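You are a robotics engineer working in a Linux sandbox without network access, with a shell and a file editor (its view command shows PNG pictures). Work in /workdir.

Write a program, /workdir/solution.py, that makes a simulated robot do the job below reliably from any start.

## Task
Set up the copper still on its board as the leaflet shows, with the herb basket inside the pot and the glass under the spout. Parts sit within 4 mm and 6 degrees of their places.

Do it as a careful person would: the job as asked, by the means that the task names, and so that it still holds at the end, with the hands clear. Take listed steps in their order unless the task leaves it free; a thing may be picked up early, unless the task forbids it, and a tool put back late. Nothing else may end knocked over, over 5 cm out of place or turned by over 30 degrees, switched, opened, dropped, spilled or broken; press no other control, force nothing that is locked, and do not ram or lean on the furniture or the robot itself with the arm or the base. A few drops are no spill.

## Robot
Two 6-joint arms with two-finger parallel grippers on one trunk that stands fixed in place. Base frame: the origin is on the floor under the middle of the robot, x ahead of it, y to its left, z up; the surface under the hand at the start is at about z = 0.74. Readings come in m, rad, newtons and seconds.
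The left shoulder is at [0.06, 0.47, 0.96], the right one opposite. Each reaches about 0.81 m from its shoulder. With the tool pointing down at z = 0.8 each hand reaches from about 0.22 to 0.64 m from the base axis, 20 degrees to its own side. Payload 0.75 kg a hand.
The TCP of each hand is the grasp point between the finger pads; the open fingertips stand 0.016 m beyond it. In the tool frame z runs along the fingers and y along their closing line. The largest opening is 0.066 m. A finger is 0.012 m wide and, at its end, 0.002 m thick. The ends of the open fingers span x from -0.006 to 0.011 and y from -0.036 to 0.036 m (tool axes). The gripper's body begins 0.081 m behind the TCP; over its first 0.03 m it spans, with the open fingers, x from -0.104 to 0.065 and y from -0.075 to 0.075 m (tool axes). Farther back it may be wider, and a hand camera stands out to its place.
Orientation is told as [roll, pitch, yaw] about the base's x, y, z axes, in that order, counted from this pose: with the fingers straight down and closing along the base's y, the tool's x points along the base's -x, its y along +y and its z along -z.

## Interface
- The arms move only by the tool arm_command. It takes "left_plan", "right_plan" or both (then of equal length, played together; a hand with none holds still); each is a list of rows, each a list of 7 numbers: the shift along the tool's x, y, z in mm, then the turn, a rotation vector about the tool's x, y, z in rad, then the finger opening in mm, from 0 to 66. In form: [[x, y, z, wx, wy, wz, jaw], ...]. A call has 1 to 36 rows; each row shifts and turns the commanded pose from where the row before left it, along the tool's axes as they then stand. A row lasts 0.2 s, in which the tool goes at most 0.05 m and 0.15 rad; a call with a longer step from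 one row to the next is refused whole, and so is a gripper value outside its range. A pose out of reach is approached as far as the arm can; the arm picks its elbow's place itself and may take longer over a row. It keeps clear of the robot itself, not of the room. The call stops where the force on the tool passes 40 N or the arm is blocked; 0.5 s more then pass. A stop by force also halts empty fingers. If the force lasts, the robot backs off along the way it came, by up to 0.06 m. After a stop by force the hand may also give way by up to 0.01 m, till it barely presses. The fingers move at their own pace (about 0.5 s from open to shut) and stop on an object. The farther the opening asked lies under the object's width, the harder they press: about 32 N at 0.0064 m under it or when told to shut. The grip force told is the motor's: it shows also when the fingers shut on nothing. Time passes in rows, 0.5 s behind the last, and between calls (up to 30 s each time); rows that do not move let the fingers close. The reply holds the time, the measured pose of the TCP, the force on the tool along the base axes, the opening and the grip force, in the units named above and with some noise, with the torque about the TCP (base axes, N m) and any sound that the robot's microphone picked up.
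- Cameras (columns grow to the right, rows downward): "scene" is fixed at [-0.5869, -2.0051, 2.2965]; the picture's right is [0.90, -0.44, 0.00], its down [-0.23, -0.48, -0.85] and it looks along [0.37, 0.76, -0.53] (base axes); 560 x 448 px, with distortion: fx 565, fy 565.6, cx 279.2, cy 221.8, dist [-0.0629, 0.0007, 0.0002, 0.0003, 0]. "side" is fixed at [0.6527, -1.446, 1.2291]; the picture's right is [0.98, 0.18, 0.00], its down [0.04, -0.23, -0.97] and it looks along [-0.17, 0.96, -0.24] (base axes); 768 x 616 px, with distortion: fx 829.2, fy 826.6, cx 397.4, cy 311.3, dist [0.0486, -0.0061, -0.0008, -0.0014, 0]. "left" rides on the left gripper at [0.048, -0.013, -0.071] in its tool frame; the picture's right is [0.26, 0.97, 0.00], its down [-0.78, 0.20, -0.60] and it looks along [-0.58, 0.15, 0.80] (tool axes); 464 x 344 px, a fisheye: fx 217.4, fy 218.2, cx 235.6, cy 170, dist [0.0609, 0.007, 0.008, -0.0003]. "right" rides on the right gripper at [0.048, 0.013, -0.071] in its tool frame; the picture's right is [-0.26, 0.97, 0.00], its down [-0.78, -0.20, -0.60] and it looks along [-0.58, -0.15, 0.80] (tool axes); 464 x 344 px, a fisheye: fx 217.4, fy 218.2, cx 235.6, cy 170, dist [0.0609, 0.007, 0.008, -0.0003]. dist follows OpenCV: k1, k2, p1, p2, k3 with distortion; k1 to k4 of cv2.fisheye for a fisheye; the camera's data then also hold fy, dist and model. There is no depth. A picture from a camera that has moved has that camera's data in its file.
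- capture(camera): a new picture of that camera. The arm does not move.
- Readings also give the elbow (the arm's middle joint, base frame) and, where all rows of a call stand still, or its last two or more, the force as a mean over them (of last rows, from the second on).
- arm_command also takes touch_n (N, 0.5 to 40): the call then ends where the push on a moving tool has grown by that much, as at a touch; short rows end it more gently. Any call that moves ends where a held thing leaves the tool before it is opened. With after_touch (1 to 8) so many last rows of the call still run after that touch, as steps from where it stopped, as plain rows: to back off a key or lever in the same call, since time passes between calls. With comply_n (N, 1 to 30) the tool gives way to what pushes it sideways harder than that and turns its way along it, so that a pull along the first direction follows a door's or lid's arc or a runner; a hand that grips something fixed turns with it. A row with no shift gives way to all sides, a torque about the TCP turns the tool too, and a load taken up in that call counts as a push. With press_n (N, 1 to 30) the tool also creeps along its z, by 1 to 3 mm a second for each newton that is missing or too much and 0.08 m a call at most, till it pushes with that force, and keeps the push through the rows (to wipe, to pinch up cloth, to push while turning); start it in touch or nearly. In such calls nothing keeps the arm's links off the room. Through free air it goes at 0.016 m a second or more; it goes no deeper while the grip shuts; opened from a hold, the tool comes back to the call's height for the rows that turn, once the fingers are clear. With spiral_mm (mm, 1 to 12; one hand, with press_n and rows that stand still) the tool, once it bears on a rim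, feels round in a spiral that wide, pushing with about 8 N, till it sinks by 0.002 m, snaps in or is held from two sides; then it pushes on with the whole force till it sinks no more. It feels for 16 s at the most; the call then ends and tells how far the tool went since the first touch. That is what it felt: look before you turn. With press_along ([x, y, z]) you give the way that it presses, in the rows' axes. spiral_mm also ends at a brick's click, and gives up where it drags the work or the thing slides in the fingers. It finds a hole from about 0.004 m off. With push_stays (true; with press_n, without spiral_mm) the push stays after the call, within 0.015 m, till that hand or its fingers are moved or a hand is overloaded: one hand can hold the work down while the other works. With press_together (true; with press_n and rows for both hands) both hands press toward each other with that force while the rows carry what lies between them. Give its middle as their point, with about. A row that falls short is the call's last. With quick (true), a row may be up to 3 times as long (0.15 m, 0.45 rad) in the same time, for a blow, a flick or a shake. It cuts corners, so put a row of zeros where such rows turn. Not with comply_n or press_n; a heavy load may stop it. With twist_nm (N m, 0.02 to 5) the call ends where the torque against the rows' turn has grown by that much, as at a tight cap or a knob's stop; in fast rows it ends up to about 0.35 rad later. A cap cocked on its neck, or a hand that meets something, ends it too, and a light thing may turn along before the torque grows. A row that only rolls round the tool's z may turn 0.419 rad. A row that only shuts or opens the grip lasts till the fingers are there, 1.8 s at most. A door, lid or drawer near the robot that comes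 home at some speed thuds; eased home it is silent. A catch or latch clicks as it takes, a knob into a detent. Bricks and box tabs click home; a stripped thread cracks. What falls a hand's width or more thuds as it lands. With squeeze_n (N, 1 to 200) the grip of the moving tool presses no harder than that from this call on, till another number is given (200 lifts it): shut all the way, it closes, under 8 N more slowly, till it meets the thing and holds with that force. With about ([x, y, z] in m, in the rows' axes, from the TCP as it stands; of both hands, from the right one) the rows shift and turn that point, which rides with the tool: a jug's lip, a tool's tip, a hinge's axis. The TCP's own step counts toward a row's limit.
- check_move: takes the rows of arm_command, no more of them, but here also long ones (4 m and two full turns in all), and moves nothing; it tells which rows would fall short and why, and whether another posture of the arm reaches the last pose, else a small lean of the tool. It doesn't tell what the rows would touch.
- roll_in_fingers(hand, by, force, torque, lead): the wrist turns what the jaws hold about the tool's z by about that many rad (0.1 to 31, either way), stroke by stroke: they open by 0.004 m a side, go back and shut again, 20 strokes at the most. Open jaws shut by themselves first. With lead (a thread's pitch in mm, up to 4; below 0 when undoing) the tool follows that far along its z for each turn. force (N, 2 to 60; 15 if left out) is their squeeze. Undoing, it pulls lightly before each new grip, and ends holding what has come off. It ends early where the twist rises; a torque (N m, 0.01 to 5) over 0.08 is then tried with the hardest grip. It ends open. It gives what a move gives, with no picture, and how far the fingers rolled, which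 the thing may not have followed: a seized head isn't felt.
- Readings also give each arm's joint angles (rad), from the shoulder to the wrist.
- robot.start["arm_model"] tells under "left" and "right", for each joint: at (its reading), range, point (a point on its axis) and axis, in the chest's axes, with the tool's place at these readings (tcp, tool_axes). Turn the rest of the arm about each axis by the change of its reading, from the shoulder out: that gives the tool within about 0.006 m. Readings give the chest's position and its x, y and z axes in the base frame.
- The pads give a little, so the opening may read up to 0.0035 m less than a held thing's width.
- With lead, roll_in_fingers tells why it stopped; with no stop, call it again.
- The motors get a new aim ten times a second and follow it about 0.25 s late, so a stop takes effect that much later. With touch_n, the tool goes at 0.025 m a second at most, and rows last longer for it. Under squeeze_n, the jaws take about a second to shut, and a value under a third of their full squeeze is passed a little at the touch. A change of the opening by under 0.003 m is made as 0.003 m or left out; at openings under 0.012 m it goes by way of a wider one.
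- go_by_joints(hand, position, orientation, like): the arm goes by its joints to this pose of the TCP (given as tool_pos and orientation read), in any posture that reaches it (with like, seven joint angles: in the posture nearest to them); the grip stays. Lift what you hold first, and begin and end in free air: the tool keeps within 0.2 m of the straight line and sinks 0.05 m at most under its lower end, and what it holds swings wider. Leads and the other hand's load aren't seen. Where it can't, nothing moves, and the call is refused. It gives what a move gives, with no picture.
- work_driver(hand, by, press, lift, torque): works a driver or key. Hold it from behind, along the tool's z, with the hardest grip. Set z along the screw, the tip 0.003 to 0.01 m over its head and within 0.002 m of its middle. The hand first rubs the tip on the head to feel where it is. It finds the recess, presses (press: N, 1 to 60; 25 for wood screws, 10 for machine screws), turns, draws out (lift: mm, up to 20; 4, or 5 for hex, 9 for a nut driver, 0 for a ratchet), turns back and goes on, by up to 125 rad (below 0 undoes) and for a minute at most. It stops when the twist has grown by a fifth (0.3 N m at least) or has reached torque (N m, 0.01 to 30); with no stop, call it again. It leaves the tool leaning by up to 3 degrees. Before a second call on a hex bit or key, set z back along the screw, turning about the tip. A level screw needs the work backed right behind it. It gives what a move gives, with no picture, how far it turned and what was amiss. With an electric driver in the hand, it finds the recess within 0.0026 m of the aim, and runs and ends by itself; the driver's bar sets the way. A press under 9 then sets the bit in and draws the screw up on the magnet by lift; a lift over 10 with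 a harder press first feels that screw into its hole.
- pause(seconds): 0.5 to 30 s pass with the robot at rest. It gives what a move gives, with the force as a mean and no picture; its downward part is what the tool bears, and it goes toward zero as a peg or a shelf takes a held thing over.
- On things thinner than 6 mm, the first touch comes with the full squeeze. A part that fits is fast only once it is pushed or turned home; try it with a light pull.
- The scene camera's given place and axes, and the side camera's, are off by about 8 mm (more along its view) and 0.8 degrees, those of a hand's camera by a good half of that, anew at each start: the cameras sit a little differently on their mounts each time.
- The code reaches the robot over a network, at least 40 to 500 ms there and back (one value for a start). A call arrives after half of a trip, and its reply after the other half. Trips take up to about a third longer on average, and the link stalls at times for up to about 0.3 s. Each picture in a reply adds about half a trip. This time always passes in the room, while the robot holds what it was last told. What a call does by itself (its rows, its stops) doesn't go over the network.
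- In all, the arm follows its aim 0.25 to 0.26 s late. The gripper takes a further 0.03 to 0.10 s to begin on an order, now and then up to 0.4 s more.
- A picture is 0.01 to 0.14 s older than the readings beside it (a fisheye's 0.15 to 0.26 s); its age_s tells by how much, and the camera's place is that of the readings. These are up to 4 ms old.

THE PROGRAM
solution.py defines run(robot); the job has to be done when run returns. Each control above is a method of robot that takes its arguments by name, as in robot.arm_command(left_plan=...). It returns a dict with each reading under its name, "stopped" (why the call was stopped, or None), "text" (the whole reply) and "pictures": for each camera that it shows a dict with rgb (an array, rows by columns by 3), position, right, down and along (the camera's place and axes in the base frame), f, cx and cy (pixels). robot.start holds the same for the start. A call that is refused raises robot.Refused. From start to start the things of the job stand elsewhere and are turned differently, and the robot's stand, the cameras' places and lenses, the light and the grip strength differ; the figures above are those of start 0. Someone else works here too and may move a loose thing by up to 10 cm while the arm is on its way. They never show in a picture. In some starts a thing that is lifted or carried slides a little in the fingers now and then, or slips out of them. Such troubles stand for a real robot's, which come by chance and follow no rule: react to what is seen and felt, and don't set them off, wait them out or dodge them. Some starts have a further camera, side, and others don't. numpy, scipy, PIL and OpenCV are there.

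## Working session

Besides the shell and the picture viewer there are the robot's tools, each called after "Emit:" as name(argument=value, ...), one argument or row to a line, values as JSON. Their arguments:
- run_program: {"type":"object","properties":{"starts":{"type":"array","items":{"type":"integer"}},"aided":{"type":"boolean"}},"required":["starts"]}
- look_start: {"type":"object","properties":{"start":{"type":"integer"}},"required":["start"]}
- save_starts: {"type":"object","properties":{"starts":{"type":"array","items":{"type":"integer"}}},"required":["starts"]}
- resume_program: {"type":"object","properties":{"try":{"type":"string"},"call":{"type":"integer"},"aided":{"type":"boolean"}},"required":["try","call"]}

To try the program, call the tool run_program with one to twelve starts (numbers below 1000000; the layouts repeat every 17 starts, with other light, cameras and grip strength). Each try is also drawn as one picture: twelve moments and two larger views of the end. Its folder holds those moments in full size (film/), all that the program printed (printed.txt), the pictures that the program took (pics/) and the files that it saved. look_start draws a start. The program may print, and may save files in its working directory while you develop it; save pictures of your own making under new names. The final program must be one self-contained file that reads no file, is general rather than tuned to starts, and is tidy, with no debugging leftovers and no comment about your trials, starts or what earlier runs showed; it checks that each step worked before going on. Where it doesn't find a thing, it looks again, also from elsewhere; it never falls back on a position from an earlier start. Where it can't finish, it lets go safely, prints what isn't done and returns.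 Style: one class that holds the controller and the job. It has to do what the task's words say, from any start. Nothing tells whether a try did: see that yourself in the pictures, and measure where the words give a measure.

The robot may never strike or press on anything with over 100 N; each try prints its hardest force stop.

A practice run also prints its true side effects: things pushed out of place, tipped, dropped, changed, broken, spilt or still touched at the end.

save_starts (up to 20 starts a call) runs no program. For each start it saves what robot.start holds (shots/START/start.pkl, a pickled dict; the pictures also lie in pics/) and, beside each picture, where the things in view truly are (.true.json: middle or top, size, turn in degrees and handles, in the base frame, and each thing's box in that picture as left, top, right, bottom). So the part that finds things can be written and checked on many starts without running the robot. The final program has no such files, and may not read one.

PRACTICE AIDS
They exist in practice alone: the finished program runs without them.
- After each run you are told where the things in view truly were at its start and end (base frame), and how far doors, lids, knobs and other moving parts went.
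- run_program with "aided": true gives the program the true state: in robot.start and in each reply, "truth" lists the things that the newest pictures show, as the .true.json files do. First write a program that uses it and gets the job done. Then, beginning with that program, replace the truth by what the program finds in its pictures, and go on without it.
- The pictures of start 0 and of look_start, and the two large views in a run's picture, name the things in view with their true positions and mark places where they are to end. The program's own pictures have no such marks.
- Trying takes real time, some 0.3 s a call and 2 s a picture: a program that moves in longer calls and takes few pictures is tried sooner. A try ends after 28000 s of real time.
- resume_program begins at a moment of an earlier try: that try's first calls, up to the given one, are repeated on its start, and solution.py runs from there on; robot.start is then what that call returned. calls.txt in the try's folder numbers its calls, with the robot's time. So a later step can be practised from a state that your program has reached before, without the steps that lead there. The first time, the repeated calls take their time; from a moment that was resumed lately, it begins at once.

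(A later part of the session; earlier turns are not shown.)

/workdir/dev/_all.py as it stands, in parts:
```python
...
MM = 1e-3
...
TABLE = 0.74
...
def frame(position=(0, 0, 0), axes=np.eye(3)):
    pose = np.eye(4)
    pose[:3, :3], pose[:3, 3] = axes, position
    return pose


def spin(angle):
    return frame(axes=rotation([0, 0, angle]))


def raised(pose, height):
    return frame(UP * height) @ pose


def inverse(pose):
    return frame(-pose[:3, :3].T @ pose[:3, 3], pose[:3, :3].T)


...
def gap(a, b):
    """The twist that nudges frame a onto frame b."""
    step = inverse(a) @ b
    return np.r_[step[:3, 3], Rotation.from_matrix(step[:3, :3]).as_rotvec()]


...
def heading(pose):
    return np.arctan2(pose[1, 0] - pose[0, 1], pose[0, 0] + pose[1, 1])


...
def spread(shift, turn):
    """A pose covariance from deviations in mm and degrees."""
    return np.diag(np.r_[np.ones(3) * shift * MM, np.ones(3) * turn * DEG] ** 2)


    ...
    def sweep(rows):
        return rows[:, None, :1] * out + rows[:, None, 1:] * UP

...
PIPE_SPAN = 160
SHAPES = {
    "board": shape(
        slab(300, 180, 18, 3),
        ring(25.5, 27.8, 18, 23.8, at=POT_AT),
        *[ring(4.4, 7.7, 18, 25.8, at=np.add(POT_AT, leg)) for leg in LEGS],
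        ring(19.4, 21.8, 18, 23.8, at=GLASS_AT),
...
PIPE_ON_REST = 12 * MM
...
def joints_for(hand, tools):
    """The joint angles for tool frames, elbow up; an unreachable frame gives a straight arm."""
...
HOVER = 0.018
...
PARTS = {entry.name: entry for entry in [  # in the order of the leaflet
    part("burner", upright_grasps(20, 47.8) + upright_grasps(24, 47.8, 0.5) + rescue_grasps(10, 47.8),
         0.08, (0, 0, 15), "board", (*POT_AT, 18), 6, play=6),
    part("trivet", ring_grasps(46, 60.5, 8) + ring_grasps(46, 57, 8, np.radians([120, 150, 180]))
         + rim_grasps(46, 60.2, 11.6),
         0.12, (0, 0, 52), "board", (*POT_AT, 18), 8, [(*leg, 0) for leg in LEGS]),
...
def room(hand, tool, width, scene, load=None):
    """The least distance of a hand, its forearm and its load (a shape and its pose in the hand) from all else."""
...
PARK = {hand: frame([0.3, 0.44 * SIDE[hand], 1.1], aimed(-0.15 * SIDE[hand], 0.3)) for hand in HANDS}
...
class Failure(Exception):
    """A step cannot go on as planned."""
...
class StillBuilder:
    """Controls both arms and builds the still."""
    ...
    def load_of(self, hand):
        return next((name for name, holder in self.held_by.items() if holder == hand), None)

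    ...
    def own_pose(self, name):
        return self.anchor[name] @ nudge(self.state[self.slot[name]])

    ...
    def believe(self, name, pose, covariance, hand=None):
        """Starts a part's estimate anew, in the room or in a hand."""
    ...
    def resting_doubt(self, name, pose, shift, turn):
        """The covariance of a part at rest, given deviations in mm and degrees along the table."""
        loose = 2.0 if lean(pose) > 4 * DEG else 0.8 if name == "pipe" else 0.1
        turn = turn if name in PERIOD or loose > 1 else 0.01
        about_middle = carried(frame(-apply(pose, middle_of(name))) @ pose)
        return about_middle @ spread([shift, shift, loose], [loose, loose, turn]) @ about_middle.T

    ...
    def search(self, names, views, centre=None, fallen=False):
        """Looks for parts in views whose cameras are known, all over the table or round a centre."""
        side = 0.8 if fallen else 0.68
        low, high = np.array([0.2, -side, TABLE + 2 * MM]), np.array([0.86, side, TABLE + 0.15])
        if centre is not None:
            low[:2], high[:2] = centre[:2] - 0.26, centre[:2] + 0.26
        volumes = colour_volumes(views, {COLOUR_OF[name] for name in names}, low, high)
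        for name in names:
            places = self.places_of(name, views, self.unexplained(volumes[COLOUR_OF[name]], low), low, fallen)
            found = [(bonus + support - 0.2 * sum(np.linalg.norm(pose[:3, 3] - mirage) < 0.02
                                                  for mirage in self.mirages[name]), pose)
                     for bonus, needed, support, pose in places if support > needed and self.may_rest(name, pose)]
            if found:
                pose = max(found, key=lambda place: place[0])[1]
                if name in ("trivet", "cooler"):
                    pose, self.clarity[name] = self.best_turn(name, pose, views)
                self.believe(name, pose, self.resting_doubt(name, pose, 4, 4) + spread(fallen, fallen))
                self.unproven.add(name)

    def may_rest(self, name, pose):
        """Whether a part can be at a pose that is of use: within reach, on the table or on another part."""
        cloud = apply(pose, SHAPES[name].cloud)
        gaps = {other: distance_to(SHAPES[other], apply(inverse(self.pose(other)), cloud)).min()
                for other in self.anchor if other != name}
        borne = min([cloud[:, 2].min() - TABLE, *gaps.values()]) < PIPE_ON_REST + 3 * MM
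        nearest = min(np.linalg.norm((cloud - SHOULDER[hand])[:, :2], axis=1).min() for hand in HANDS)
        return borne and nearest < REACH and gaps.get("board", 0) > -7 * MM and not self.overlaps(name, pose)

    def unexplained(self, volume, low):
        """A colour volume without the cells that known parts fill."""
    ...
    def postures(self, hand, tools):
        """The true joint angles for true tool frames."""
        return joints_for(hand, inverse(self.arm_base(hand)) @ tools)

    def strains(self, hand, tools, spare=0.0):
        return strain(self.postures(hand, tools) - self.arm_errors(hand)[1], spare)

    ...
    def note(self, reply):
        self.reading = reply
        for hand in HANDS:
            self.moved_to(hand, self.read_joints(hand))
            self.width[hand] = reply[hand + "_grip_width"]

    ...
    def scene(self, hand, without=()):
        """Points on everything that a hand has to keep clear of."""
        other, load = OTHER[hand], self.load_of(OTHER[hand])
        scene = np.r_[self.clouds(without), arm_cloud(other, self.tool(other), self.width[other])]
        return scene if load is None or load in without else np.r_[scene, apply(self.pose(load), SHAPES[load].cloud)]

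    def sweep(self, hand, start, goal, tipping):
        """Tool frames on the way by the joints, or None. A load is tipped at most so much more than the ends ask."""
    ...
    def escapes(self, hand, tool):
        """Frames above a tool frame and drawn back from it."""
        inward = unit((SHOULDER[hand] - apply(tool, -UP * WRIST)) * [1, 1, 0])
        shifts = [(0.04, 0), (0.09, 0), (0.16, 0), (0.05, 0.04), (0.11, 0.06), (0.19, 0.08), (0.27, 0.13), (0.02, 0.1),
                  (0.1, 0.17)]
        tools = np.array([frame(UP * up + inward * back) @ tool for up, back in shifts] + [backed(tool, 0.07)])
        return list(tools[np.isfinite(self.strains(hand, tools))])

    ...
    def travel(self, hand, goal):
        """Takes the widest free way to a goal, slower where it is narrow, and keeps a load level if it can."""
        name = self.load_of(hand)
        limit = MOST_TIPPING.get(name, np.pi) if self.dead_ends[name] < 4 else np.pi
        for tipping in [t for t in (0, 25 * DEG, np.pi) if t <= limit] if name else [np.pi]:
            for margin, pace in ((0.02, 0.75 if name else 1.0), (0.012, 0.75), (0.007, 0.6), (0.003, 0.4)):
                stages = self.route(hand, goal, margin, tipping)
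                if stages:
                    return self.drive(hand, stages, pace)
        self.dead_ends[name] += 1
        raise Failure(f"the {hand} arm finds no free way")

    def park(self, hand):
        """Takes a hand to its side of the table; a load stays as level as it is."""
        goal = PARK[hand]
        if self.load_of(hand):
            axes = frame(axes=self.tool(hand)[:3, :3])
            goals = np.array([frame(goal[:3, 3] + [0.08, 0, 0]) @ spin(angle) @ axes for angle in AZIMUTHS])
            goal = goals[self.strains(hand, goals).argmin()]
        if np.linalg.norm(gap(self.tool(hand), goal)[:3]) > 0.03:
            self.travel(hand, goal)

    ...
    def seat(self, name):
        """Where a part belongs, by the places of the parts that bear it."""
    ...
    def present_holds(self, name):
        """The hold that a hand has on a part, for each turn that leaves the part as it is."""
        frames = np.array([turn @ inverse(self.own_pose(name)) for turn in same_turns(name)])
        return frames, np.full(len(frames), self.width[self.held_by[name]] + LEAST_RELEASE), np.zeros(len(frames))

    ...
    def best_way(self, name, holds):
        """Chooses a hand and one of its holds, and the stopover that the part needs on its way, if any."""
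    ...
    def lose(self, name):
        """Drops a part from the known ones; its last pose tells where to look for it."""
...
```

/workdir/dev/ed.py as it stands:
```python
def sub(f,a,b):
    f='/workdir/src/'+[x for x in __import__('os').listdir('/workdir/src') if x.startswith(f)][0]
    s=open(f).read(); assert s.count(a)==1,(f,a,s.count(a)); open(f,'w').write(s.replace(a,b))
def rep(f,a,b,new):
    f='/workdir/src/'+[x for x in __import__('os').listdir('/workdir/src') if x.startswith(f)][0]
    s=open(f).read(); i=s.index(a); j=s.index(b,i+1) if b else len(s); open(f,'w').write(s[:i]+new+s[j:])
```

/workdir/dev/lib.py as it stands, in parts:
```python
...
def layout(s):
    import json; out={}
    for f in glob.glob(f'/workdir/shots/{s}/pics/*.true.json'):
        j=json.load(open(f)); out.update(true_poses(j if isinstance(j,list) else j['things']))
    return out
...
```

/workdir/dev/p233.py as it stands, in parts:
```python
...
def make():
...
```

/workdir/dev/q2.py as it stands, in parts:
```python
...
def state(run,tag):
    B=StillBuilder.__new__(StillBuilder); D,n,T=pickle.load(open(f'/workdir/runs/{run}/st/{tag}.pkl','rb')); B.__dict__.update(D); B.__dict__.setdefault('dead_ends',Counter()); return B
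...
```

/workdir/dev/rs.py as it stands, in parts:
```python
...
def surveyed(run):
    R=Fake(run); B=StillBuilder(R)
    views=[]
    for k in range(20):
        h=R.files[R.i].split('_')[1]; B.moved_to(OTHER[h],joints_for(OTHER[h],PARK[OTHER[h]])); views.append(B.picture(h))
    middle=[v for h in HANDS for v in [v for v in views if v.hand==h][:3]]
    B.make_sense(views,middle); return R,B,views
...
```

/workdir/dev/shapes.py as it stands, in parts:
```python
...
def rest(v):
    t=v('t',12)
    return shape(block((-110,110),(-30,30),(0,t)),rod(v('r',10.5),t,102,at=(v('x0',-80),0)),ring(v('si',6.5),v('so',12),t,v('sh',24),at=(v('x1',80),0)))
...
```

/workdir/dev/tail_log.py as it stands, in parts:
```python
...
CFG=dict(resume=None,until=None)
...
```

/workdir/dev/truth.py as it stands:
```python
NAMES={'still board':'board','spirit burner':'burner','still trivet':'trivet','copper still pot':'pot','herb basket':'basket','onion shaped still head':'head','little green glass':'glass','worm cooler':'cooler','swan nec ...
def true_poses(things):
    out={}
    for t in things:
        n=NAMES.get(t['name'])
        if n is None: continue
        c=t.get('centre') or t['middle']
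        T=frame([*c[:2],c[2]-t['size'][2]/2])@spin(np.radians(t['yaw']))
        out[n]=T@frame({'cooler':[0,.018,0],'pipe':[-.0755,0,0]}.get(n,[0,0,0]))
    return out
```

```bash
cd /workdir/dev; export OMP_NUM_THREADS=1 OPENBLAS_NUM_THREADS=1; python - <<'E'
from ed import *
sub('6b','''                self.unproven.add(name)

''','''                self.unproven.add(name)
        if "rest" in self.anchor and "pipe" in self.anchor:
            self.match_rest()

    def match_rest(self):
        """The rest's outline hardly tells its ends apart, but a pipe that stands on it does."""
        pose = self.pose("rest") @ spin(np.pi)
        miss = gap(pose @ frame([-PIPE_SPAN * MM / 2, 0, PIPE_ON_REST]), self.pose("pipe"))
        if np.linalg.norm(miss * [1, 1, 1, 0.1, 0.1, 0.1]) < 0.03:
            self.believe("rest", pose, self.resting_doubt("rest", pose, 4, 4))

''')
sub('6c','''        self.dead_ends[name] += 1
        raise Failure(f"the {hand} arm finds no free way")
''','''        self.dead_ends[name] += 1
        if name and self.dead_ends[name] > 4:
            self.lift_free(hand, name)
        raise Failure(f"the {hand} arm finds no free way")

    def lift_free(self, hand, name):
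        """Lifts a load that seems to be hemmed in straight up, a little and slowly."""
        tool, load = self.tool(hand), (SHAPES[name], self.own_pose(name))
        hemmed_in = room(hand, tool, self.width[hand], self.scene(hand), load) < 3 * MM
        if hemmed_in and np.isfinite(self.strains(hand, raised(tool, 0.025), -0.1)):
            self.glide(hand, raised(tool, 0.025), 0.3, learn=False)
''')
E
cat > p233c.py <<'E'
from p233 import *
B=make(); h='right'; B.believe('rest',B.pose('rest')@spin(np.pi),spread(1,1))
def glide(hand,tool,*a,**k): B.joints[hand]=joints_for(hand,tool); print('glide')
B.glide=glide; B.drive=lambda *a: print('drive')
goal=raised(B.seat('pipe'),PARTS['pipe'].entry+HOVER)@inverse(B.own_pose('pipe'))
for k in range(10):
    try: B.travel(h,goal); break
    except Failure as e: print(e,room(h,B.tool(h),B.width[h],B.scene(h),(SHAPES['pipe'],B.own_pose('pipe'))))
E
python p233c.py; python rs.py 052_start233
```

```text
grasp 214 [ 0.01 -0.01  0.01  0.02  0.02  0.04] [0.05 0.   0.12] 0.0008700180343539275
joints [ 0.37  0.33  2.17 -2.28  0.68  1.17] read [ 0.4   0.31  2.2  -2.28  0.68  1.16]
drive
board [472. -64. 740.] -90 true [472. -60. 740.] -90
burner [374. 262. 740.] 0 true [372. 264. 740.] 126
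trivet [613. 332. 740.] 70 true [609. 335. 740.] -169
pot [492. 180. 740.] 0 true [490. 183. 740.] -81
basket [454. 343. 740.] 0 true [451. 345. 740.] -101
head [652. 124. 740.] 0 true [650. 129. 740.] -51
glass [329. -59. 740.] 0 true [329. -56. 740.] -9
cooler [ 308. -339.  740.] 157 true [ 310. -336.  740.] 157
pipe [ 568. -341.  752.] -101 true [ 569. -336.  752.] -100
thermometer [ 613. -120.  740.] 0 true [ 613. -116.  740.] 2
holder [ 464. -289.  740.] 0 true [ 465. -285.  740.] -90
rest [ 553. -420.  740.] -101 true [ 555. -415.  740.] -100
```

```bash
cd /workdir/dev; export OMP_NUM_THREADS=1 OPENBLAS_NUM_THREADS=1; cat > p233c.py <<'E'
from p233 import *
R=np.random.default_rng(1); B=make(); h='right'; rest=B.pose('rest'); q=B.joints[h]
def glide(hand,tool,*a,**k): B.joints[hand]=joints_for(hand,tool); print('lift',end=' ')
B.glide=glide; B.drive=lambda *a: print('drive',end=' ')
goal=raised(B.seat('pipe'),PARTS['pipe'].entry+HOVER)@inverse(B.own_pose('pipe'))
for j in range(10):
    B.joints[h]=q; B.dead_ends=Counter(); d=R.normal(0,.0015,3)*[1,1,.5]
    B.believe('rest',frame(d)@rest@spin(np.pi),spread(1,1))
    print((d*1e3).round(1),round(1e3*room(h,B.tool(h),B.width[h],B.scene(h),(SHAPES['pipe'],B.own_pose('pipe'))),1),end=' ')
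    for k in range(10):
        try: B.travel(h,goal); break
        except Failure as e: print('x',end=' ')
    print(flush=True)
E
python p233c.py
```

```text
grasp 214 [ 0.01 -0.01  0.01  0.02  0.02  0.04] [0.05 0.   0.12] 0.0008700180343539275
joints [ 0.37  0.33  2.17 -2.28  0.68  1.17] read [ 0.4   0.31  2.2  -2.28  0.68  1.16]
[0.5 1.2 0.2] -2.3 x x x x lift x lift x drive 
[-2.   1.4  0.3] -2.7 drive 
[-0.8  0.9  0.3] -2.5 drive 
[0.4 0.  0.4] -3.4 drive 
[-1.1 -0.2 -0.4] -3.2 drive 
[ 0.9  0.1 -0.2] -3.0 x x x x lift x lift x drive 
[-1.2 -0.4  0. ] -3.4 drive 
[-0.4  1.9  0.8] -2.1 x x x x lift x lift x drive 
[-4.1 -2.8 -0.1] -4.0 drive 
[-0.6  0.3  0.2] -3.0 drive 
```

```bash
cd /workdir/dev; cat tail_log.py build.py cfg.py; sed -n 440,470p ../runs/052_start243/calls.txt
```

```text
import pickle,time,os,traceback,resource,faulthandler
from sys import exit
np.set_printoptions(precision=1,suppress=True,linewidth=200)
exec(open('/workdir/dev/truth.py').read())
CFG=dict(resume=None,until=None)
exec(open('/workdir/dev/cfg.py').read())
LOG=open('log.txt','w',buffering=1); T0=time.time(); os.makedirs('v',exist_ok=True); os.makedirs('st',exist_ok=True)
faulthandler.enable(LOG)
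class Tap:
    def __init__(s,r): s.r=r; s.start=r.start; s.n=0; s.Refused=r.Refused; s.truth={}; s.fresh={}; s.t=0; s.take(r.start)
    def take(s,r):
        s.t=r.get('t',s.t)
        if r.get('pictures') and 'truth' in r:
            P=true_poses(r['truth']); s.fresh={NAMES[t['name']]:(t,P[NAMES[t['name']]]) for t in r['truth'] if t['name'] in NAMES}; s.moved(); s.truth.update(s.fresh)
    def moved(s):
        B=getattr(StillBuilder,'me',None)
        for n,(t,P) in s.fresh.items():
            if n in s.truth and B and (n!=getattr(B,'active',None) or not getattr(B,'touched',0)):
                t0,P0=s.truth[n]; d=np.array(t['centre'])-t0['centre']
                if np.linalg.norm(d)>.0015 or abs(t['tilt']-t0['tilt'])>2: say('   MOVED',n,V(d),'yaw',t['yaw']-t0['yaw'],'tilt',t['tilt'])
    def __getattr__(s,k):
        def f(**a):
            r=getattr(s.r,k)(**a); s.n+=1; s.take(r)
            extra=[l for l in r['text'].split('\n') if not l.startswith(('left_','right_','t:','chest','head pan','taken','stops so far')) and 'joints allow' not in l and l.strip()]
            if r.get('stopped') or extra: say('   !!',r.get('stopped'),extra)
            return r
        return f
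def say(*a): print(f'{TAP.n} t{TAP.t:.0f}',*a,file=LOG)
def V(x,k=1e3): return '('+' '.join(f'{v*k:.1f}' for v in np.ravel(x))+')'
def wrap(name,before=None,after=None):
    f=getattr(StillBuilder,name)
    def g(B,*a,**k):
        if before: before(B,*a,**k)
        try: r=f(B,*a,**k)
        except Failure as e: say('  FAIL in',name,repr(e)); raise
        if after: after(B,r,*a,**k)
        return r
    setattr(StillBuilder,name,g)
def tilt_of(T): return np.degrees(np.arccos(-T[2,2]))
def after_look(B,v,hand,names=None):
    n=getattr(B,'active',None); s=f' look {hand[0]} '+' '.join(f"{m[:4]}{'' if f.good else '?'}{f.support*100:.0f}"+(f'/{f.surprise:.0f}' if f.surprise>4.5 else '') for m,f in v.fits.items())
    if n in B.anchor:
        P=B.pose(n)
        if n in B.held_by: s+=f' | grip {V(apply(inverse(B.own_pose(n)),PAD))} w{B.width[B.held_by[n]]*1e3:.1f}'
        if all(m in B.anchor for m in [PARTS[n].support]+['cooler']*(n=='pipe')):
            S=B.seat(n)
            if np.linalg.norm((P-S)[:3,3])<.07: s+=f' | seat {V((P-S)[:3,3])}'+(f' yaw {np.degrees(wrapped(heading(P)-heading(S),PERIOD[n])):.1f}' if n in PERIOD else '')
        s+=f' lean {np.degrees(lean(P)):.1f}'
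        if n in TAP.fresh: t,Q=TAP.fresh[n]; s+=f" | true z{Q[2,3]*1e3:.0f} tilt {t['tilt']} d{V((P-Q)[:3,3])}"
    say(s)
    L=dict(v.lens); L['rgb']=cv2.imencode('.png',L['rgb'])[1]
    pickle.dump(dict(lens=L,hand=hand,camera=v.camera,mount=B.mount(hand),poses={m:B.pose(m) for m in B.anchor},tools={h:B.tool(h) for h in HANDS},width=dict(B.width),joints=v.joints,truth=TAP.fresh,fits={m:(f.support,f.count,f.good,f.pose) for m,f in v.fits.items()},active=n),open(f'v/{TAP.n}.pkl','wb'))
def save(B,tag): pickle.dump(({k:v for k,v in B.__dict__.items() if k not in('robot',)},TAP.n,TAP.truth),open(f'st/{tag}.pkl','wb'))
def before_advance(B,name='review'):
    if getattr(B,'active',None)!=name: B.active=name if name in PARTS else None; B.touched=0; save(B,name); say('=====',name,f'wall {time.time()-T0:.0f}')
    save(B,f'c{TAP.n}')
    if time.time()-T0>CFG.get('wall',2400) or CFG['until']==name: raise SystemExit
def after_drive(B,r,hand,stages,*a,**k):
    e=gap(stages[-1][-1],B.tool(hand)); F=B.reading[hand+'_force']
    if np.linalg.norm(e[:3])>.005 or np.linalg.norm(F)>25 or CFG.get('moves'): say(f'   drive {hand[0]} {len(stages)} err {V(B.tool(hand)[:3,:3]@e[:3])} {np.degrees(np.linalg.norm(e[3:])):.1f}deg F{V(F,1)}')
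DR=[]
def before_drive(B,hand,stages,pace=1,learn=True,tries=0): DR.append(dict(n=TAP.n,hand=hand,q0=B.joints[hand].copy(),want=B.reading_for(hand,stages[-1][-1]),lag=B.lag[hand].copy(),load=B.load_of(hand),own=B.load_of(hand) and B.own_pose(B.load_of(hand)),pace=pace,learn=learn))
def after_drive2(B,r,hand,*a,**k): DR[-1].update(q1=B.joints[hand].copy(),cmd=B.command[hand],F=B.reading[hand+'_force'])
wrap('drive',before_drive,after_drive2)
wrap('look',after=after_look); wrap('advance',before_advance); wrap('review',before_advance); wrap('drive',after=after_drive)
wrap('pick',lambda B,h,n,i:say('PICK',h,n,f'tilt {tilt_of(B.pose(n)@PARTS[n].frames[i]):.0f} at',V(apply(PARTS[n].frames[i],PAD)),'from',V(B.pose(n)[:3,3],100),'q',V(B.postures(h,B.pose(n)@PARTS[n].frames[i]),1)))
wrap('set_jaw',lambda B,*a,**k:setattr(B,'touched',1),after=lambda B,r,h,o,**k:say(f'  jaw {h[0]} {o*1e3:.0f} -> {B.width[h]*1e3:.1f} F',B.reading[h+'_grip_force']))
wrap('watch',after=lambda B,v,h,t,*a,**k:say(f'  watch az {np.degrees(np.arctan2(v.way[1],v.way[0])):.0f} dip {np.degrees(np.arcsin(-v.way[2])):.0f} d {np.linalg.norm(v.camera[:3,3]-t):.2f}'))
for m in ('insert','lower','set_down','find_again','let_go','survey','recover','inspect','lose','tour','put_away','measure','pull_board'): wrap(m,lambda B,*a,m=m,**k:say(m.upper(),*[x for x in a if isinstance(x,str)]))
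def after_plumb(B,r,n):
    P,S=B.pose(n),B.seat(n); say('PLUMB',f"lean {np.degrees(lean(P)):.1f} off {np.linalg.norm(apply(P-S,DIAL)[:2])*1e3:.1f} true {TAP.truth[n][0]['tilt']} home {B.is_home(n)}")
wrap('plumb',lambda B,n:say('PRE',f"lean {np.degrees(lean(B.pose(n))):.1f} off {np.linalg.norm(apply(B.pose(n)-B.seat(n),DIAL)[:2])*1e3:.1f}"),after_plumb)
DROPS={}
_send=StillBuilder.send
def send_and_drop(B,hand,aims,**o):
    n=B.load_of(hand)
    if n in DROPS and len(aims)>4:
        if DROPS[n]<=len(aims)-3:
            k=max(DROPS.pop(n),3); why=_send(B,hand,aims[:k])
            if why: return why
            say('   !! None [ TESTDROP z%.0f'%((B.pose(n)[2,3]-TABLE)*1e3),n); B.jaw[hand]=OPEN; _send(B,hand,aims[k:k+3]); B.jaw[hand]=0; _send(B,hand,[B.command[hand]]*4); B.take_control()
            return 'test drop'
        DROPS[n]-=len(aims)-3
    return _send(B,hand,aims,**o)
StillBuilder.send=send_and_drop
def run(robot):
    global TAP
    if CFG.get('drops'):
        R=np.random.default_rng(int(abs(robot.start['left_tool_pos'][0]*1e4+robot.start['right_tool_pos'][1]*1e8)))
        DROPS.update({str(n):int(R.integers(5,18)) for n in R.choice(CFG.get('among',list(PARTS)),CFG['drops'],replace=False)}); print(DROPS)
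    TAP=Tap(robot); B=StillBuilder.me=StillBuilder.__new__(StillBuilder)
    if CFG['resume']:
        D,TAP.n,TAP.truth=pickle.load(open(CFG['resume'],'rb')); B.__dict__.update(dict(suspicion=dict.fromkeys(SHAPES,0.),searches=dict.fromkeys(SHAPES,0),unsafe=np.zeros((0,3)),done=set(),shunned={h:[] for h in HANDS},unproven=set(),mirages={n:[] for n in SHAPES},easy_torque=dict.fromkeys(HANDS,EASY_TORQUE),dead_ends=Counter(),pulls=0)); B.__dict__.update(D); B.robot=TAP; B.active=None
        StillBuilder.take_control=lambda *a:None; first=StillBuilder.survey
        def skip(B): StillBuilder.survey=first
        StillBuilder.survey=skip
    else: B.__init__(TAP)
    try: B.build()
    except SystemExit: pass
    except BaseException: traceback.print_exc(file=LOG); print(traceback.format_exc()[-300:])
    save(B,'end'); pickle.dump(DR,open('st/drives.pkl','wb')); say("END",f"wall {time.time()-T0:.0f} mem {resource.getrusage(0).ru_maxrss//1024}"); print('home:',sum(B.is_home(n) for n in PARTS),f'wall {time.time()-T0:.0f}')
_assemble=StillBuilder.assemble
def assemble_more(B):
    _assemble(B); say('ALLDONE'); keep=PARTS['thermometer'].release
    for k in range(CFG.get('extra',0)):
        PARTS['thermometer'].release=CFG['heights'][k%len(CFG['heights'])]*MM; B.active='thermometer'; B.touched=1
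        try:
            B.pick(*B.best_grasp('thermometer')); B.deliver('thermometer'); say('EXTRA',PARTS['thermometer'].release*1e3,'tilt',TAP.truth['thermometer'][0]['tilt'])
        except Failure as f: B.recover(f); _assemble(B)
    PARTS['thermometer'].release=keep
    if CFG.get('extra'): _assemble(B)
StillBuilder.assemble=assemble_more
if CFG.get('pull'):
    _survey=StillBuilder.survey
    def survey_pull(B):
        pass
        _survey(B); B.seat_reach=.66
    StillBuilder.survey=survey_pull
import glob,sys
src=''.join(open(f).read() for f in sorted(glob.glob('/workdir/src/*.py')))
tail=''.join(open('/workdir/dev/'+f).read()+'\n' for f in sys.argv[1:])
open('/workdir/solution.py','w').write(src+('\n\n'+tail if tail else ''))
CFG.update(wall=1200,until='pot',moves=1)
440 928.4 s arm_command
441 928.6 s capture
442 930.2 s arm_command
443 931.7 s arm_command
444 933.1 s arm_command
445 935.2 s arm_command
446 935.4 s capture
447 950.0 s arm_command
448 950.9 s go_by_joints
449 951.7 s go_by_joints
450 953.0 s arm_command
451 954.3 s arm_command
452 955.8 s arm_command
453 961.0 s arm_command
454 965.3 s arm_command
455 965.5 s capture
456 970.5 s arm_command
457 970.6 s capture
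458 978.7 s arm_command
459 978.8 s capture
460 998.9 s arm_command
461 999.0 s capture
462 1006.0 s arm_command
463 1006.2 s capture
464 1018.0 s arm_command
465 1024.7 s arm_command
466 1026.0 s arm_command
467 1028.9 s arm_command
468 1034.3 s arm_command
469 1038.7 s arm_command
470 1038.8 s capture
```

```bash
cd /workdir/dev; export OMP_NUM_THREADS=1 OPENBLAS_NUM_THREADS=1; python - <<'E'
s=open('tail_log.py').read()
s=s.replace("        StillBuilder.take_control=lambda *a:None; first=StillBuilder.survey\n","""        tc=StillBuilder.take_control; first=StillBuilder.survey
        def once(B): StillBuilder.take_control=tc
        if CFG.get('fresh'): B.note(robot.start)
        else: StillBuilder.take_control=once
""")
open('tail_log.py','w').write(s)
E
cat > st243.py <<'E'
from rs import *
R,B,views=surveyed('052_start243'); L=layout(243)
d=(B.pose('board')-L['board'])[:3,3]
B.believe('board',frame(np.array([0.512,0.037,TABLE])+d)@spin(heading(B.pose('board'))),spread([3,3,.1],[.1,.1,2]))
for n in list(PARTS)[:7]: B.believe(n,B.seat(n),spread([3,3,1],1))
B.unproven=set(); B.lose('pipe'); B.last_seen['pipe']=frame([0,.12,0])@B.last_seen['pipe']; B.clarity['cooler']=50; B.pulls=1
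D=dict(B.__dict__); D.pop('robot'); pickle.dump((D,454,{}),open('/workdir/dev/s243.pkl','wb'))
print({n:B.pose(n)[:3,3].round(3) for n in B.anchor})
E
python st243.py; echo "CFG.update(wall=1800,resume='/workdir/dev/s243.pkl',fresh=1)" > cfg.py; python build.py tail_log.py
```

```text
{'board': array([0.51, 0.04, 0.74]), 'rest': array([ 0.6 , -0.3 ,  0.74]), 'pot': array([0.59, 0.02, 0.82]), 'cooler': array([0.43, 0.03, 0.84]), 'head': array([0.59, 0.02, 0.91]), 'trivet': array([0.59, 0.02, 0.76]), 'basket': array([0.59, 0.02, 0.88]), 'burner': array([0.59, 0.02, 0.76]), 'glass': array([0.44, 0.1 , 0.76]), 'holder': array([ 0.47, -0.18,  0.74]), 'thermometer': array([ 0.48, -0.32,  0.74])}
```

Emit:
resume_program(
  try="052_start243",
  call=454,
  aided=true,
)

```text
start 243: the program ran to its end; ended at 1390 s after 101 calls; force stops 0; side effects: hs swan is still touched; picture: runs/054_start243/film.png
truly, at the start (base frame, m): still board middle [0.546, 0.04, 0.798], turned 176.0 degrees; spirit burner middle [0.332, 0.143, 0.761], turned -32.0 degrees; still trivet middle [0.306, 0.375, 0.773], turned 33.0 degrees; copper still pot middle [0.545, 0.291, 0.792], turned -71.0 degrees; herb basket middle [0.699, 0.274, 0.772], turned -146.0 degrees; onion shaped still head middle [0.646, 0.506, 0.791], turned 121.0 degrees; little green glass middle [0.349, -0.111, 0.767], turned -49.0 degrees; worm cooler middle [0.402, -0.396, 0.788], turned -2.0 degrees; swan neck pipe middle [0.595, -0.295, 0.82], turned -66.0 degrees; dial thermometer middle [0.483, -0.321, 0.761], turned 4.0 degrees; thermometer holder middle [0.465, -0.185, 0.753], turned -90.0 degrees
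truly, at the end (base frame, m): still board middle [0.512, 0.037, 0.798], turned 175.0 degrees; spirit burner middle [0.589, 0.012, 0.779], turned 24.0 degrees; still trivet middle [0.589, 0.013, 0.791], turned 175.0 degrees; copper still pot middle [0.589, 0.014, 0.868], turned -54.0 degrees; herb basket middle [0.589, 0.014, 0.914], turned -132.0 degrees; onion shaped still head middle [0.589, 0.013, 0.959], turned 85.0 degrees; little green glass middle [0.435, 0.1, 0.785], turned -63.0 degrees; worm cooler middle [0.431, 0.045, 0.888], turned 173.0 degrees; swan neck pipe middle [0.411, -0.002, 0.878], turned -78.0 degrees; dial thermometer middle [0.483, -0.321, 0.761], turned 4.0 degrees; thermometer holder middle [0.465, -0.185, 0.753], turned -90.0 degrees; pipe rest middle [0.597, -0.307, 0.791], turned -65.0 degrees
Trouble with the pipe: the right arm finds no free way
Trouble with the pipe: the right arm finds no free way
Trouble with the pipe: the right arm finds no free way
Trouble with the pipe: the right arm finds no free way
Trouble with the pipe: the right arm finds no free way
Trouble with the pipe: the right arm finds no free way
Trouble with the pipe: the right arm finds no free way
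Trouble with the pipe: the right arm finds no free way
Trouble with the pipe: the right arm finds no free way
Trouble with the pipe: the right arm finds no free way
Trouble with the pipe: the right arm finds no free way
Trouble with the pipe: the right arm finds no free way
Trouble with the pipe: the right arm finds no free way
Trouble with the pipe: the right arm finds no free way
Trouble with the pipe: the right arm finds no free way
Trouble with the pipe: the right arm finds no free way
Trouble with the pipe: the right arm finds no free way
Trouble with the pipe: the right arm finds no free way
Trouble with the pipe: the right arm finds no free way
Trouble with the pipe: the right arm finds no free way
Trouble with the pipe: the right arm finds no free way
Trouble with the pipe: the right arm finds no free way
Trouble with the pipe: the right arm finds no free way
Trouble with the pipe: the right arm finds no free way
Trouble with the pipe: the right arm finds no free way
Giving up: the pipe cannot be brought to its place
Not in place: pipe, thermometer
home: 7 wall 1481
```

```bash
cd /workdir; cut -c1-220 runs/054_start243/log.txt | head -90; tail -20 runs/054_start243/log.txt | cut -c1-200; ls runs/054_start243/st
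```

```text
456 t967 ===== pipe wall 695
456 t967 FIND_AGAIN pipe
458 t969  look r boar81 rest62
458 t969   watch az 22 dip 61 d 0.29
460 t974  look r rest78 boar78 pot83 head82 cool75 triv84 hold80
460 t974   watch az 85 dip 46 d 0.35
462 t982  look r boar64 pot88 head66 rest65 triv72 hold82 ther68
462 t982   watch az -35 dip 46 d 0.34
462 t982 PICK right pipe tilt 39 at (85.0 0.0 107.1) from (51.9 -5.6 79.2) q (0.6 1.0 1.1 -0.5 0.4 -0.3)
464 t1018  look r pipe82 pot73 head86 lean 101.8 | true z698 tilt 101 d(-65.2 -3.7 93.4)
466 t1020  look r pipe84 pot91 triv94 lean 101.7 | true z698 tilt 101 d(-65.5 -3.6 93.6)
469 t1024  look r pipe82 pot69 triv90 lean 101.8 | true z698 tilt 101 d(-65.6 -3.6 93.8)
472 t1028  look r pipe80 triv86 lean 101.7 | true z698 tilt 101 d(-65.8 -3.7 93.7)
474 t1031   jaw r 0 -> 12.4 F 24.8
476 t1033  look r pipe85 pot78 | grip (85.6 1.6 107.7) w12.1 lean 101.9 | true z733 tilt 100 d(-64.0 -2.6 94.7)
476 t1033   FAIL in advance Failure('the right arm finds no free way')
476 t1033 RECOVER
477 t1064   jaw r 0 -> 12.1 F 24.7
478 t1066   jaw l 66 -> 66.0 F 0.0
478 t1066   FAIL in advance Failure('the right arm finds no free way')
478 t1066 RECOVER
479 t1092   jaw r 0 -> 12.1 F 25.0
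480 t1093   jaw l 66 -> 66.0 F 0.0
480 t1093   FAIL in advance Failure('the right arm finds no free way')
480 t1093 RECOVER
481 t1124   jaw r 0 -> 12.1 F 25.1
482 t1125   jaw l 66 -> 66.0 F 0.0
482 t1125   FAIL in advance Failure('the right arm finds no free way')
482 t1125 RECOVER
483 t1151   jaw r 0 -> 12.1 F 25.0
484 t1153   jaw l 66 -> 66.0 F 0.1
485 t1185    drive r 1 err (0.5 -2.8 -4.7) 0.5deg F(14.1 9.9 -4.2)
485 t1185   FAIL in advance Failure('the right arm finds no free way')
485 t1185 RECOVER
486 t1186   jaw r 0 -> 12.1 F 24.8
487 t1187   jaw l 66 -> 66.0 F 0.1
488 t1212    drive r 1 err (0.4 -2.4 -5.5) 0.4deg F(9.9 6.0 -5.5)
488 t1212   FAIL in advance Failure('the right arm finds no free way')
488 t1212 RECOVER
489 t1213   jaw r 0 -> 12.1 F 24.7
490 t1215   jaw l 66 -> 66.0 F 0.0
493 t1248  look r pipe68 | grip (85.4 1.8 108.0) w12.1 lean 1.4 | true z959 tilt 9 d(-16.4 -2.3 -1.6)
493 t1248 PICK left pipe tilt 60 at (52.0 0.0 116.8) from (40.1 7.4 95.7) q (1.2 0.3 1.4 -1.0 0.9 -0.0)
495 t1276  look l pipe?46/5 boar73 cool70 pot77 head54 | grip (85.4 1.8 108.0) w12.1 lean 1.0 | true z962 tilt 9 d(-17.0 -1.7 -1.6)
496 t1276  look l pipe64 boar76 cool70 pot83 head73 | grip (88.0 2.1 107.9) w12.1 lean 4.7 | true z962 tilt 9 d(-11.3 12.4 6.8)
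498 t1279  look l pipe63 boar69 cool79 pot71 | grip (87.9 2.4 107.9) w12.1 lean 4.6 | true z962 tilt 9 d(-7.4 11.9 6.4)
500 t1281  look l pipe68 boar76 cool81 pot70 | grip (87.9 3.1 108.0) w12.1 lean 4.6 | true z962 tilt 9 d(-5.8 11.5 6.3)
502 t1284  look l pipe73 boar76 cool82 rest?47 | grip (88.0 3.4 108.0) w12.1 lean 4.5 | true z962 tilt 9 d(-6.0 11.2 6.2)
507 t1292   jaw l 0 -> 13.9 F 25.3
508 t1293   jaw r 26 -> 26.4 F 0.1
510 t1295    MOVED rest (0.0 -4.0 0.0) yaw 1.0 tilt 0
510 t1295  look l pipe74 boar79 cool86 pot64 rest63 | grip (50.1 -0.2 117.5) w13.9 lean 7.0 | true z963 tilt 9 d(5.8 9.2 4.0)
510 t1295   FAIL in advance Failure('the right arm finds no free way')
510 t1295 RECOVER
511 t1298   jaw l 0 -> 13.9 F 25.0
512 t1299   jaw r 40 -> 40.3 F 0.1
512 t1299   FAIL in advance Failure('the right arm finds no free way')
512 t1299 RECOVER
513 t1302   jaw l 0 -> 13.9 F 25.4
514 t1304   jaw r 54 -> 54.2 F 0.0
514 t1304   FAIL in advance Failure('the right arm finds no free way')
514 t1304 RECOVER
515 t1306   jaw l 0 -> 13.9 F 25.2
516 t1309   jaw r 66 -> 66.0 F 0.0
516 t1309   FAIL in advance Failure('the right arm finds no free way')
516 t1309 RECOVER
517 t1311   jaw l 0 -> 13.9 F 24.8
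518 t1312   jaw r 66 -> 66.0 F 0.0
518 t1312   FAIL in advance Failure('the right arm finds no free way')
518 t1312 RECOVER
519 t1316   jaw l 0 -> 13.9 F 24.8
520 t1317   jaw r 66 -> 66.0 F 0.1
520 t1317   FAIL in advance Failure('the right arm finds no free way')
520 t1317 RECOVER
521 t1321   jaw l 0 -> 13.9 F 25.0
522 t1322   jaw r 66 -> 66.0 F 0.0
522 t1322   FAIL in advance Failure('the right arm finds no free way')
522 t1322 RECOVER
523 t1325   jaw l 0 -> 13.9 F 25.0
524 t1326   jaw r 66 -> 66.0 F 0.0
524 t1326   FAIL in advance Failure('the right arm finds no free way')
524 t1326 RECOVER
525 t1328   jaw l 0 -> 13.9 F 25.1
526 t1330   jaw r 66 -> 66.0 F 0.1
526 t1330   FAIL in advance Failure('the right arm finds no free way')
526 t1330 RECOVER
527 t1332   jaw l 0 -> 13.9 F 24.6
528 t1334   jaw r 66 -> 66.0 F 0.0
528 t1334   FAIL in advance Failure('the right arm finds no free way')
528 t1334 RECOVER
543 t1364   jaw l 0 -> 13.9 F 24.7
544 t1365   jaw r 66 -> 66.0 F 0.0
544 t1365   FAIL in advance Failure('the right arm finds no free way')
544 t1365 RECOVER
545 t1367   jaw l 0 -> 13.9 F 24.7
546 t1369   jaw r 66 -> 66.0 F 0.0
546 t1369   FAIL in advance Failure('the right arm finds no free way')
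546 t1369 RECOVER
547 t1371   jaw l 0 -> 13.9 F 25.0
548 t1372   jaw r 66 -> 66.0 F 0.0
548 t1372 PUT_AWAY left pipe
548 t1372   FAIL in put_away Failure('there is no room for the pipe')
548 t1372 PUT_AWAY left pipe
548 t1372   FAIL in put_away Failure('there is no room for the pipe')
549 t1376 LET_GO left pipe
550 t1378   jaw l 28 -> 27.9 F 0.0
551 t1378  look l pipe?41 boar69 cool72 pot76 head65 rest67 lean 0.0 | true z811 tilt 28 d(23.1 8.8 111.6)
553 t1382   jaw l 42 -> 41.8 F 0.1
555 t1390   jaw r 66 -> 66.0 F 0.0
555 t1390 END wall 1481 mem 215
c456.pkl
c476.pkl
c478.pkl
c480.pkl
c482.pkl
c484.pkl
c487.pkl
c490.pkl
c510.pkl
c512.pkl
c514.pkl
c516.pkl
c518.pkl
c520.pkl
c522.pkl
c524.pkl
c526.pkl
c528.pkl
c530.pkl
c532.pkl
c534.pkl
c536.pkl
c538.pkl
c540.pkl
c542.pkl
c544.pkl
c546.pkl
drives.pkl
end.pkl
pipe.pkl
```

```bash
cd /workdir/dev; export OMP_NUM_THREADS=1 OPENBLAS_NUM_THREADS=1; cat > d3.py <<'E'
from q2 import *
def why(B,h,goal,tp=np.pi):
    start=B.tool(h); name=B.load_of(h); load=name and (SHAPES[name],B.own_pose(name)); scene=B.scene(h); w=max(B.width[h],B.jaw[h])
    print('start',start[:3,3],B.postures(h,start),'room',round(room(h,start,w,scene,load)*1e3,1),'goal',goal[:3,3],B.postures(h,goal),round(room(h,goal,w,scene,load)*1e3,1))
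    for e in [goal]+B.escapes(h,start):
        s=B.sweep(h,start,e,tp); s2=B.sweep(h,e,goal,tp) if e is not goal else None
        print('  ',(e-start)[:3,3],B.postures(h,e),*[None if x is None else round(min(room(h,t,w,scene,load) for t in x)*1e3,1) for x in (s,s2)])
if __name__=='__main__':
    B=state('054_start243','c510'); why(B,'right',PARK['right']); print(B.tool('left')[:3,3],B.tool('right'))
    B=state('054_start243','c476'); holds=B.present_holds('pipe'); way=B.best_way('pipe',{'right':holds}); print(way.cost); why(B,'right',way.stopover@holds[0][way.hold])
    h='right'; scene=B.scene(h); t=time.time()
    for k in range(50): room(h,B.tool(h),.01,scene,(SHAPES['pipe'],B.own_pose('pipe')))
    print(len(scene),(time.time()-t)/50)
E
python d3.py; python v.py 054_start243 476 493 502 510
```

```text
start [ 0.39 -0.01  1.03] [ 1.12  0.9   1.53 -2.62  1.9   1.28] room 2.4 goal [ 0.3  -0.44  1.1 ] [ 0.12 -0.58  2.    0.01  1.42 -0.04] 30.0
   [-0.09 -0.43  0.07] [ 0.12 -0.58  2.    0.01  1.42 -0.04] -14.0 None
   [0.   0.   0.04] [ 1.12  0.81  1.56 -2.63  1.84  1.24] 2.6 -9.0
   [0.   0.   0.09] [ 1.12  0.69  1.58 -2.64  1.75  1.19] 2.9 -9.1
   [0.   0.   0.16] [ 1.12  0.56  1.55 -2.65  1.61  1.11] -17.0 -18.0
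   [-0.02 -0.04  0.05] [ 1.12  0.69  1.76 -2.62  1.92  1.29] -3.5 8.0
   [-0.03 -0.05  0.11] [ 1.12  0.5   1.86 -2.63  1.84  1.24] -0.2 10.0
   [-0.04 -0.07  0.19] [ 1.12  0.28  1.9  -2.65  1.67  1.15] -7.4 -16.0
   [-0.06 -0.12  0.27] [ 1.12  0.01  1.97 -2.65  1.5   1.05] -17.9 30.0
   [-0.04 -0.09  0.02] [ 1.12  0.67  2.01 -2.56  2.1   1.41] -16.5 -4.5
   [-0.07 -0.15  0.1 ] [ 1.12  0.3   2.31 -2.58  2.05  1.37] -6.1 30.0
   [-0.04 -0.01 -0.05] [ 1.19  1.    1.6  -2.54  2.06  1.33] -40.0 -29.5
[0.41 0.03 1.09] [[ 0.44  0.66  0.61  0.39]
 [-0.88  0.44  0.17 -0.01]
 [-0.15 -0.61  0.78  1.03]
 [ 0.    0.    0.    1.  ]]
8.633288005935361
start [ 0.63 -0.13  0.8 ] [ 0.61  0.92  1.15 -0.5   0.46 -0.36] room -1.5 goal [ 0.41 -0.11  1.06] [ 1.05  0.85  1.48 -2.3   2.13  0.8 ] 30.0
   [-0.21  0.01  0.26] [ 1.05  0.85  1.48 -2.3   2.13  0.8 ] -4.7 None
   [0.   0.   0.04] [ 0.61  0.85  1.15 -0.43  0.53 -0.43] -5.2 -5.2
   [0.   0.   0.09] [ 0.61  0.77  1.11 -0.37  0.63 -0.51] -4.4 4.4
   [0.   0.   0.16] [ 0.61  0.71  0.99 -0.3   0.8  -0.6 ] -3.7 15.7
   [-0.03 -0.02  0.05] [ 0.61  0.7   1.4  -0.52  0.44 -0.33] -4.0 -4.9
   [-0.05 -0.03  0.11] [ 0.61  0.54  1.46 -0.44  0.52 -0.42] -3.7 18.5
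   [-0.07 -0.05  0.19] [ 0.61  0.38  1.44 -0.34  0.68 -0.54] -4.3 22.4
   [-0.11 -0.07  0.27] [ 0.61  0.17  1.49 -0.29  0.85 -0.62] -3.4 27.8
   [-0.08 -0.06  0.02] [ 0.61  0.6   1.72 -0.93  0.27  0.1 ] -4.8 -5.8
   [-0.14 -0.1   0.1 ] [ 0.61  0.25  1.99 -0.73  0.32 -0.1 ] -4.6 18.7
   [-0.04 -0.01  0.05] [ 0.64  0.69  1.41 -0.55  0.45 -0.28] -3.1 1.6
12750 0.0025550508499145507
```

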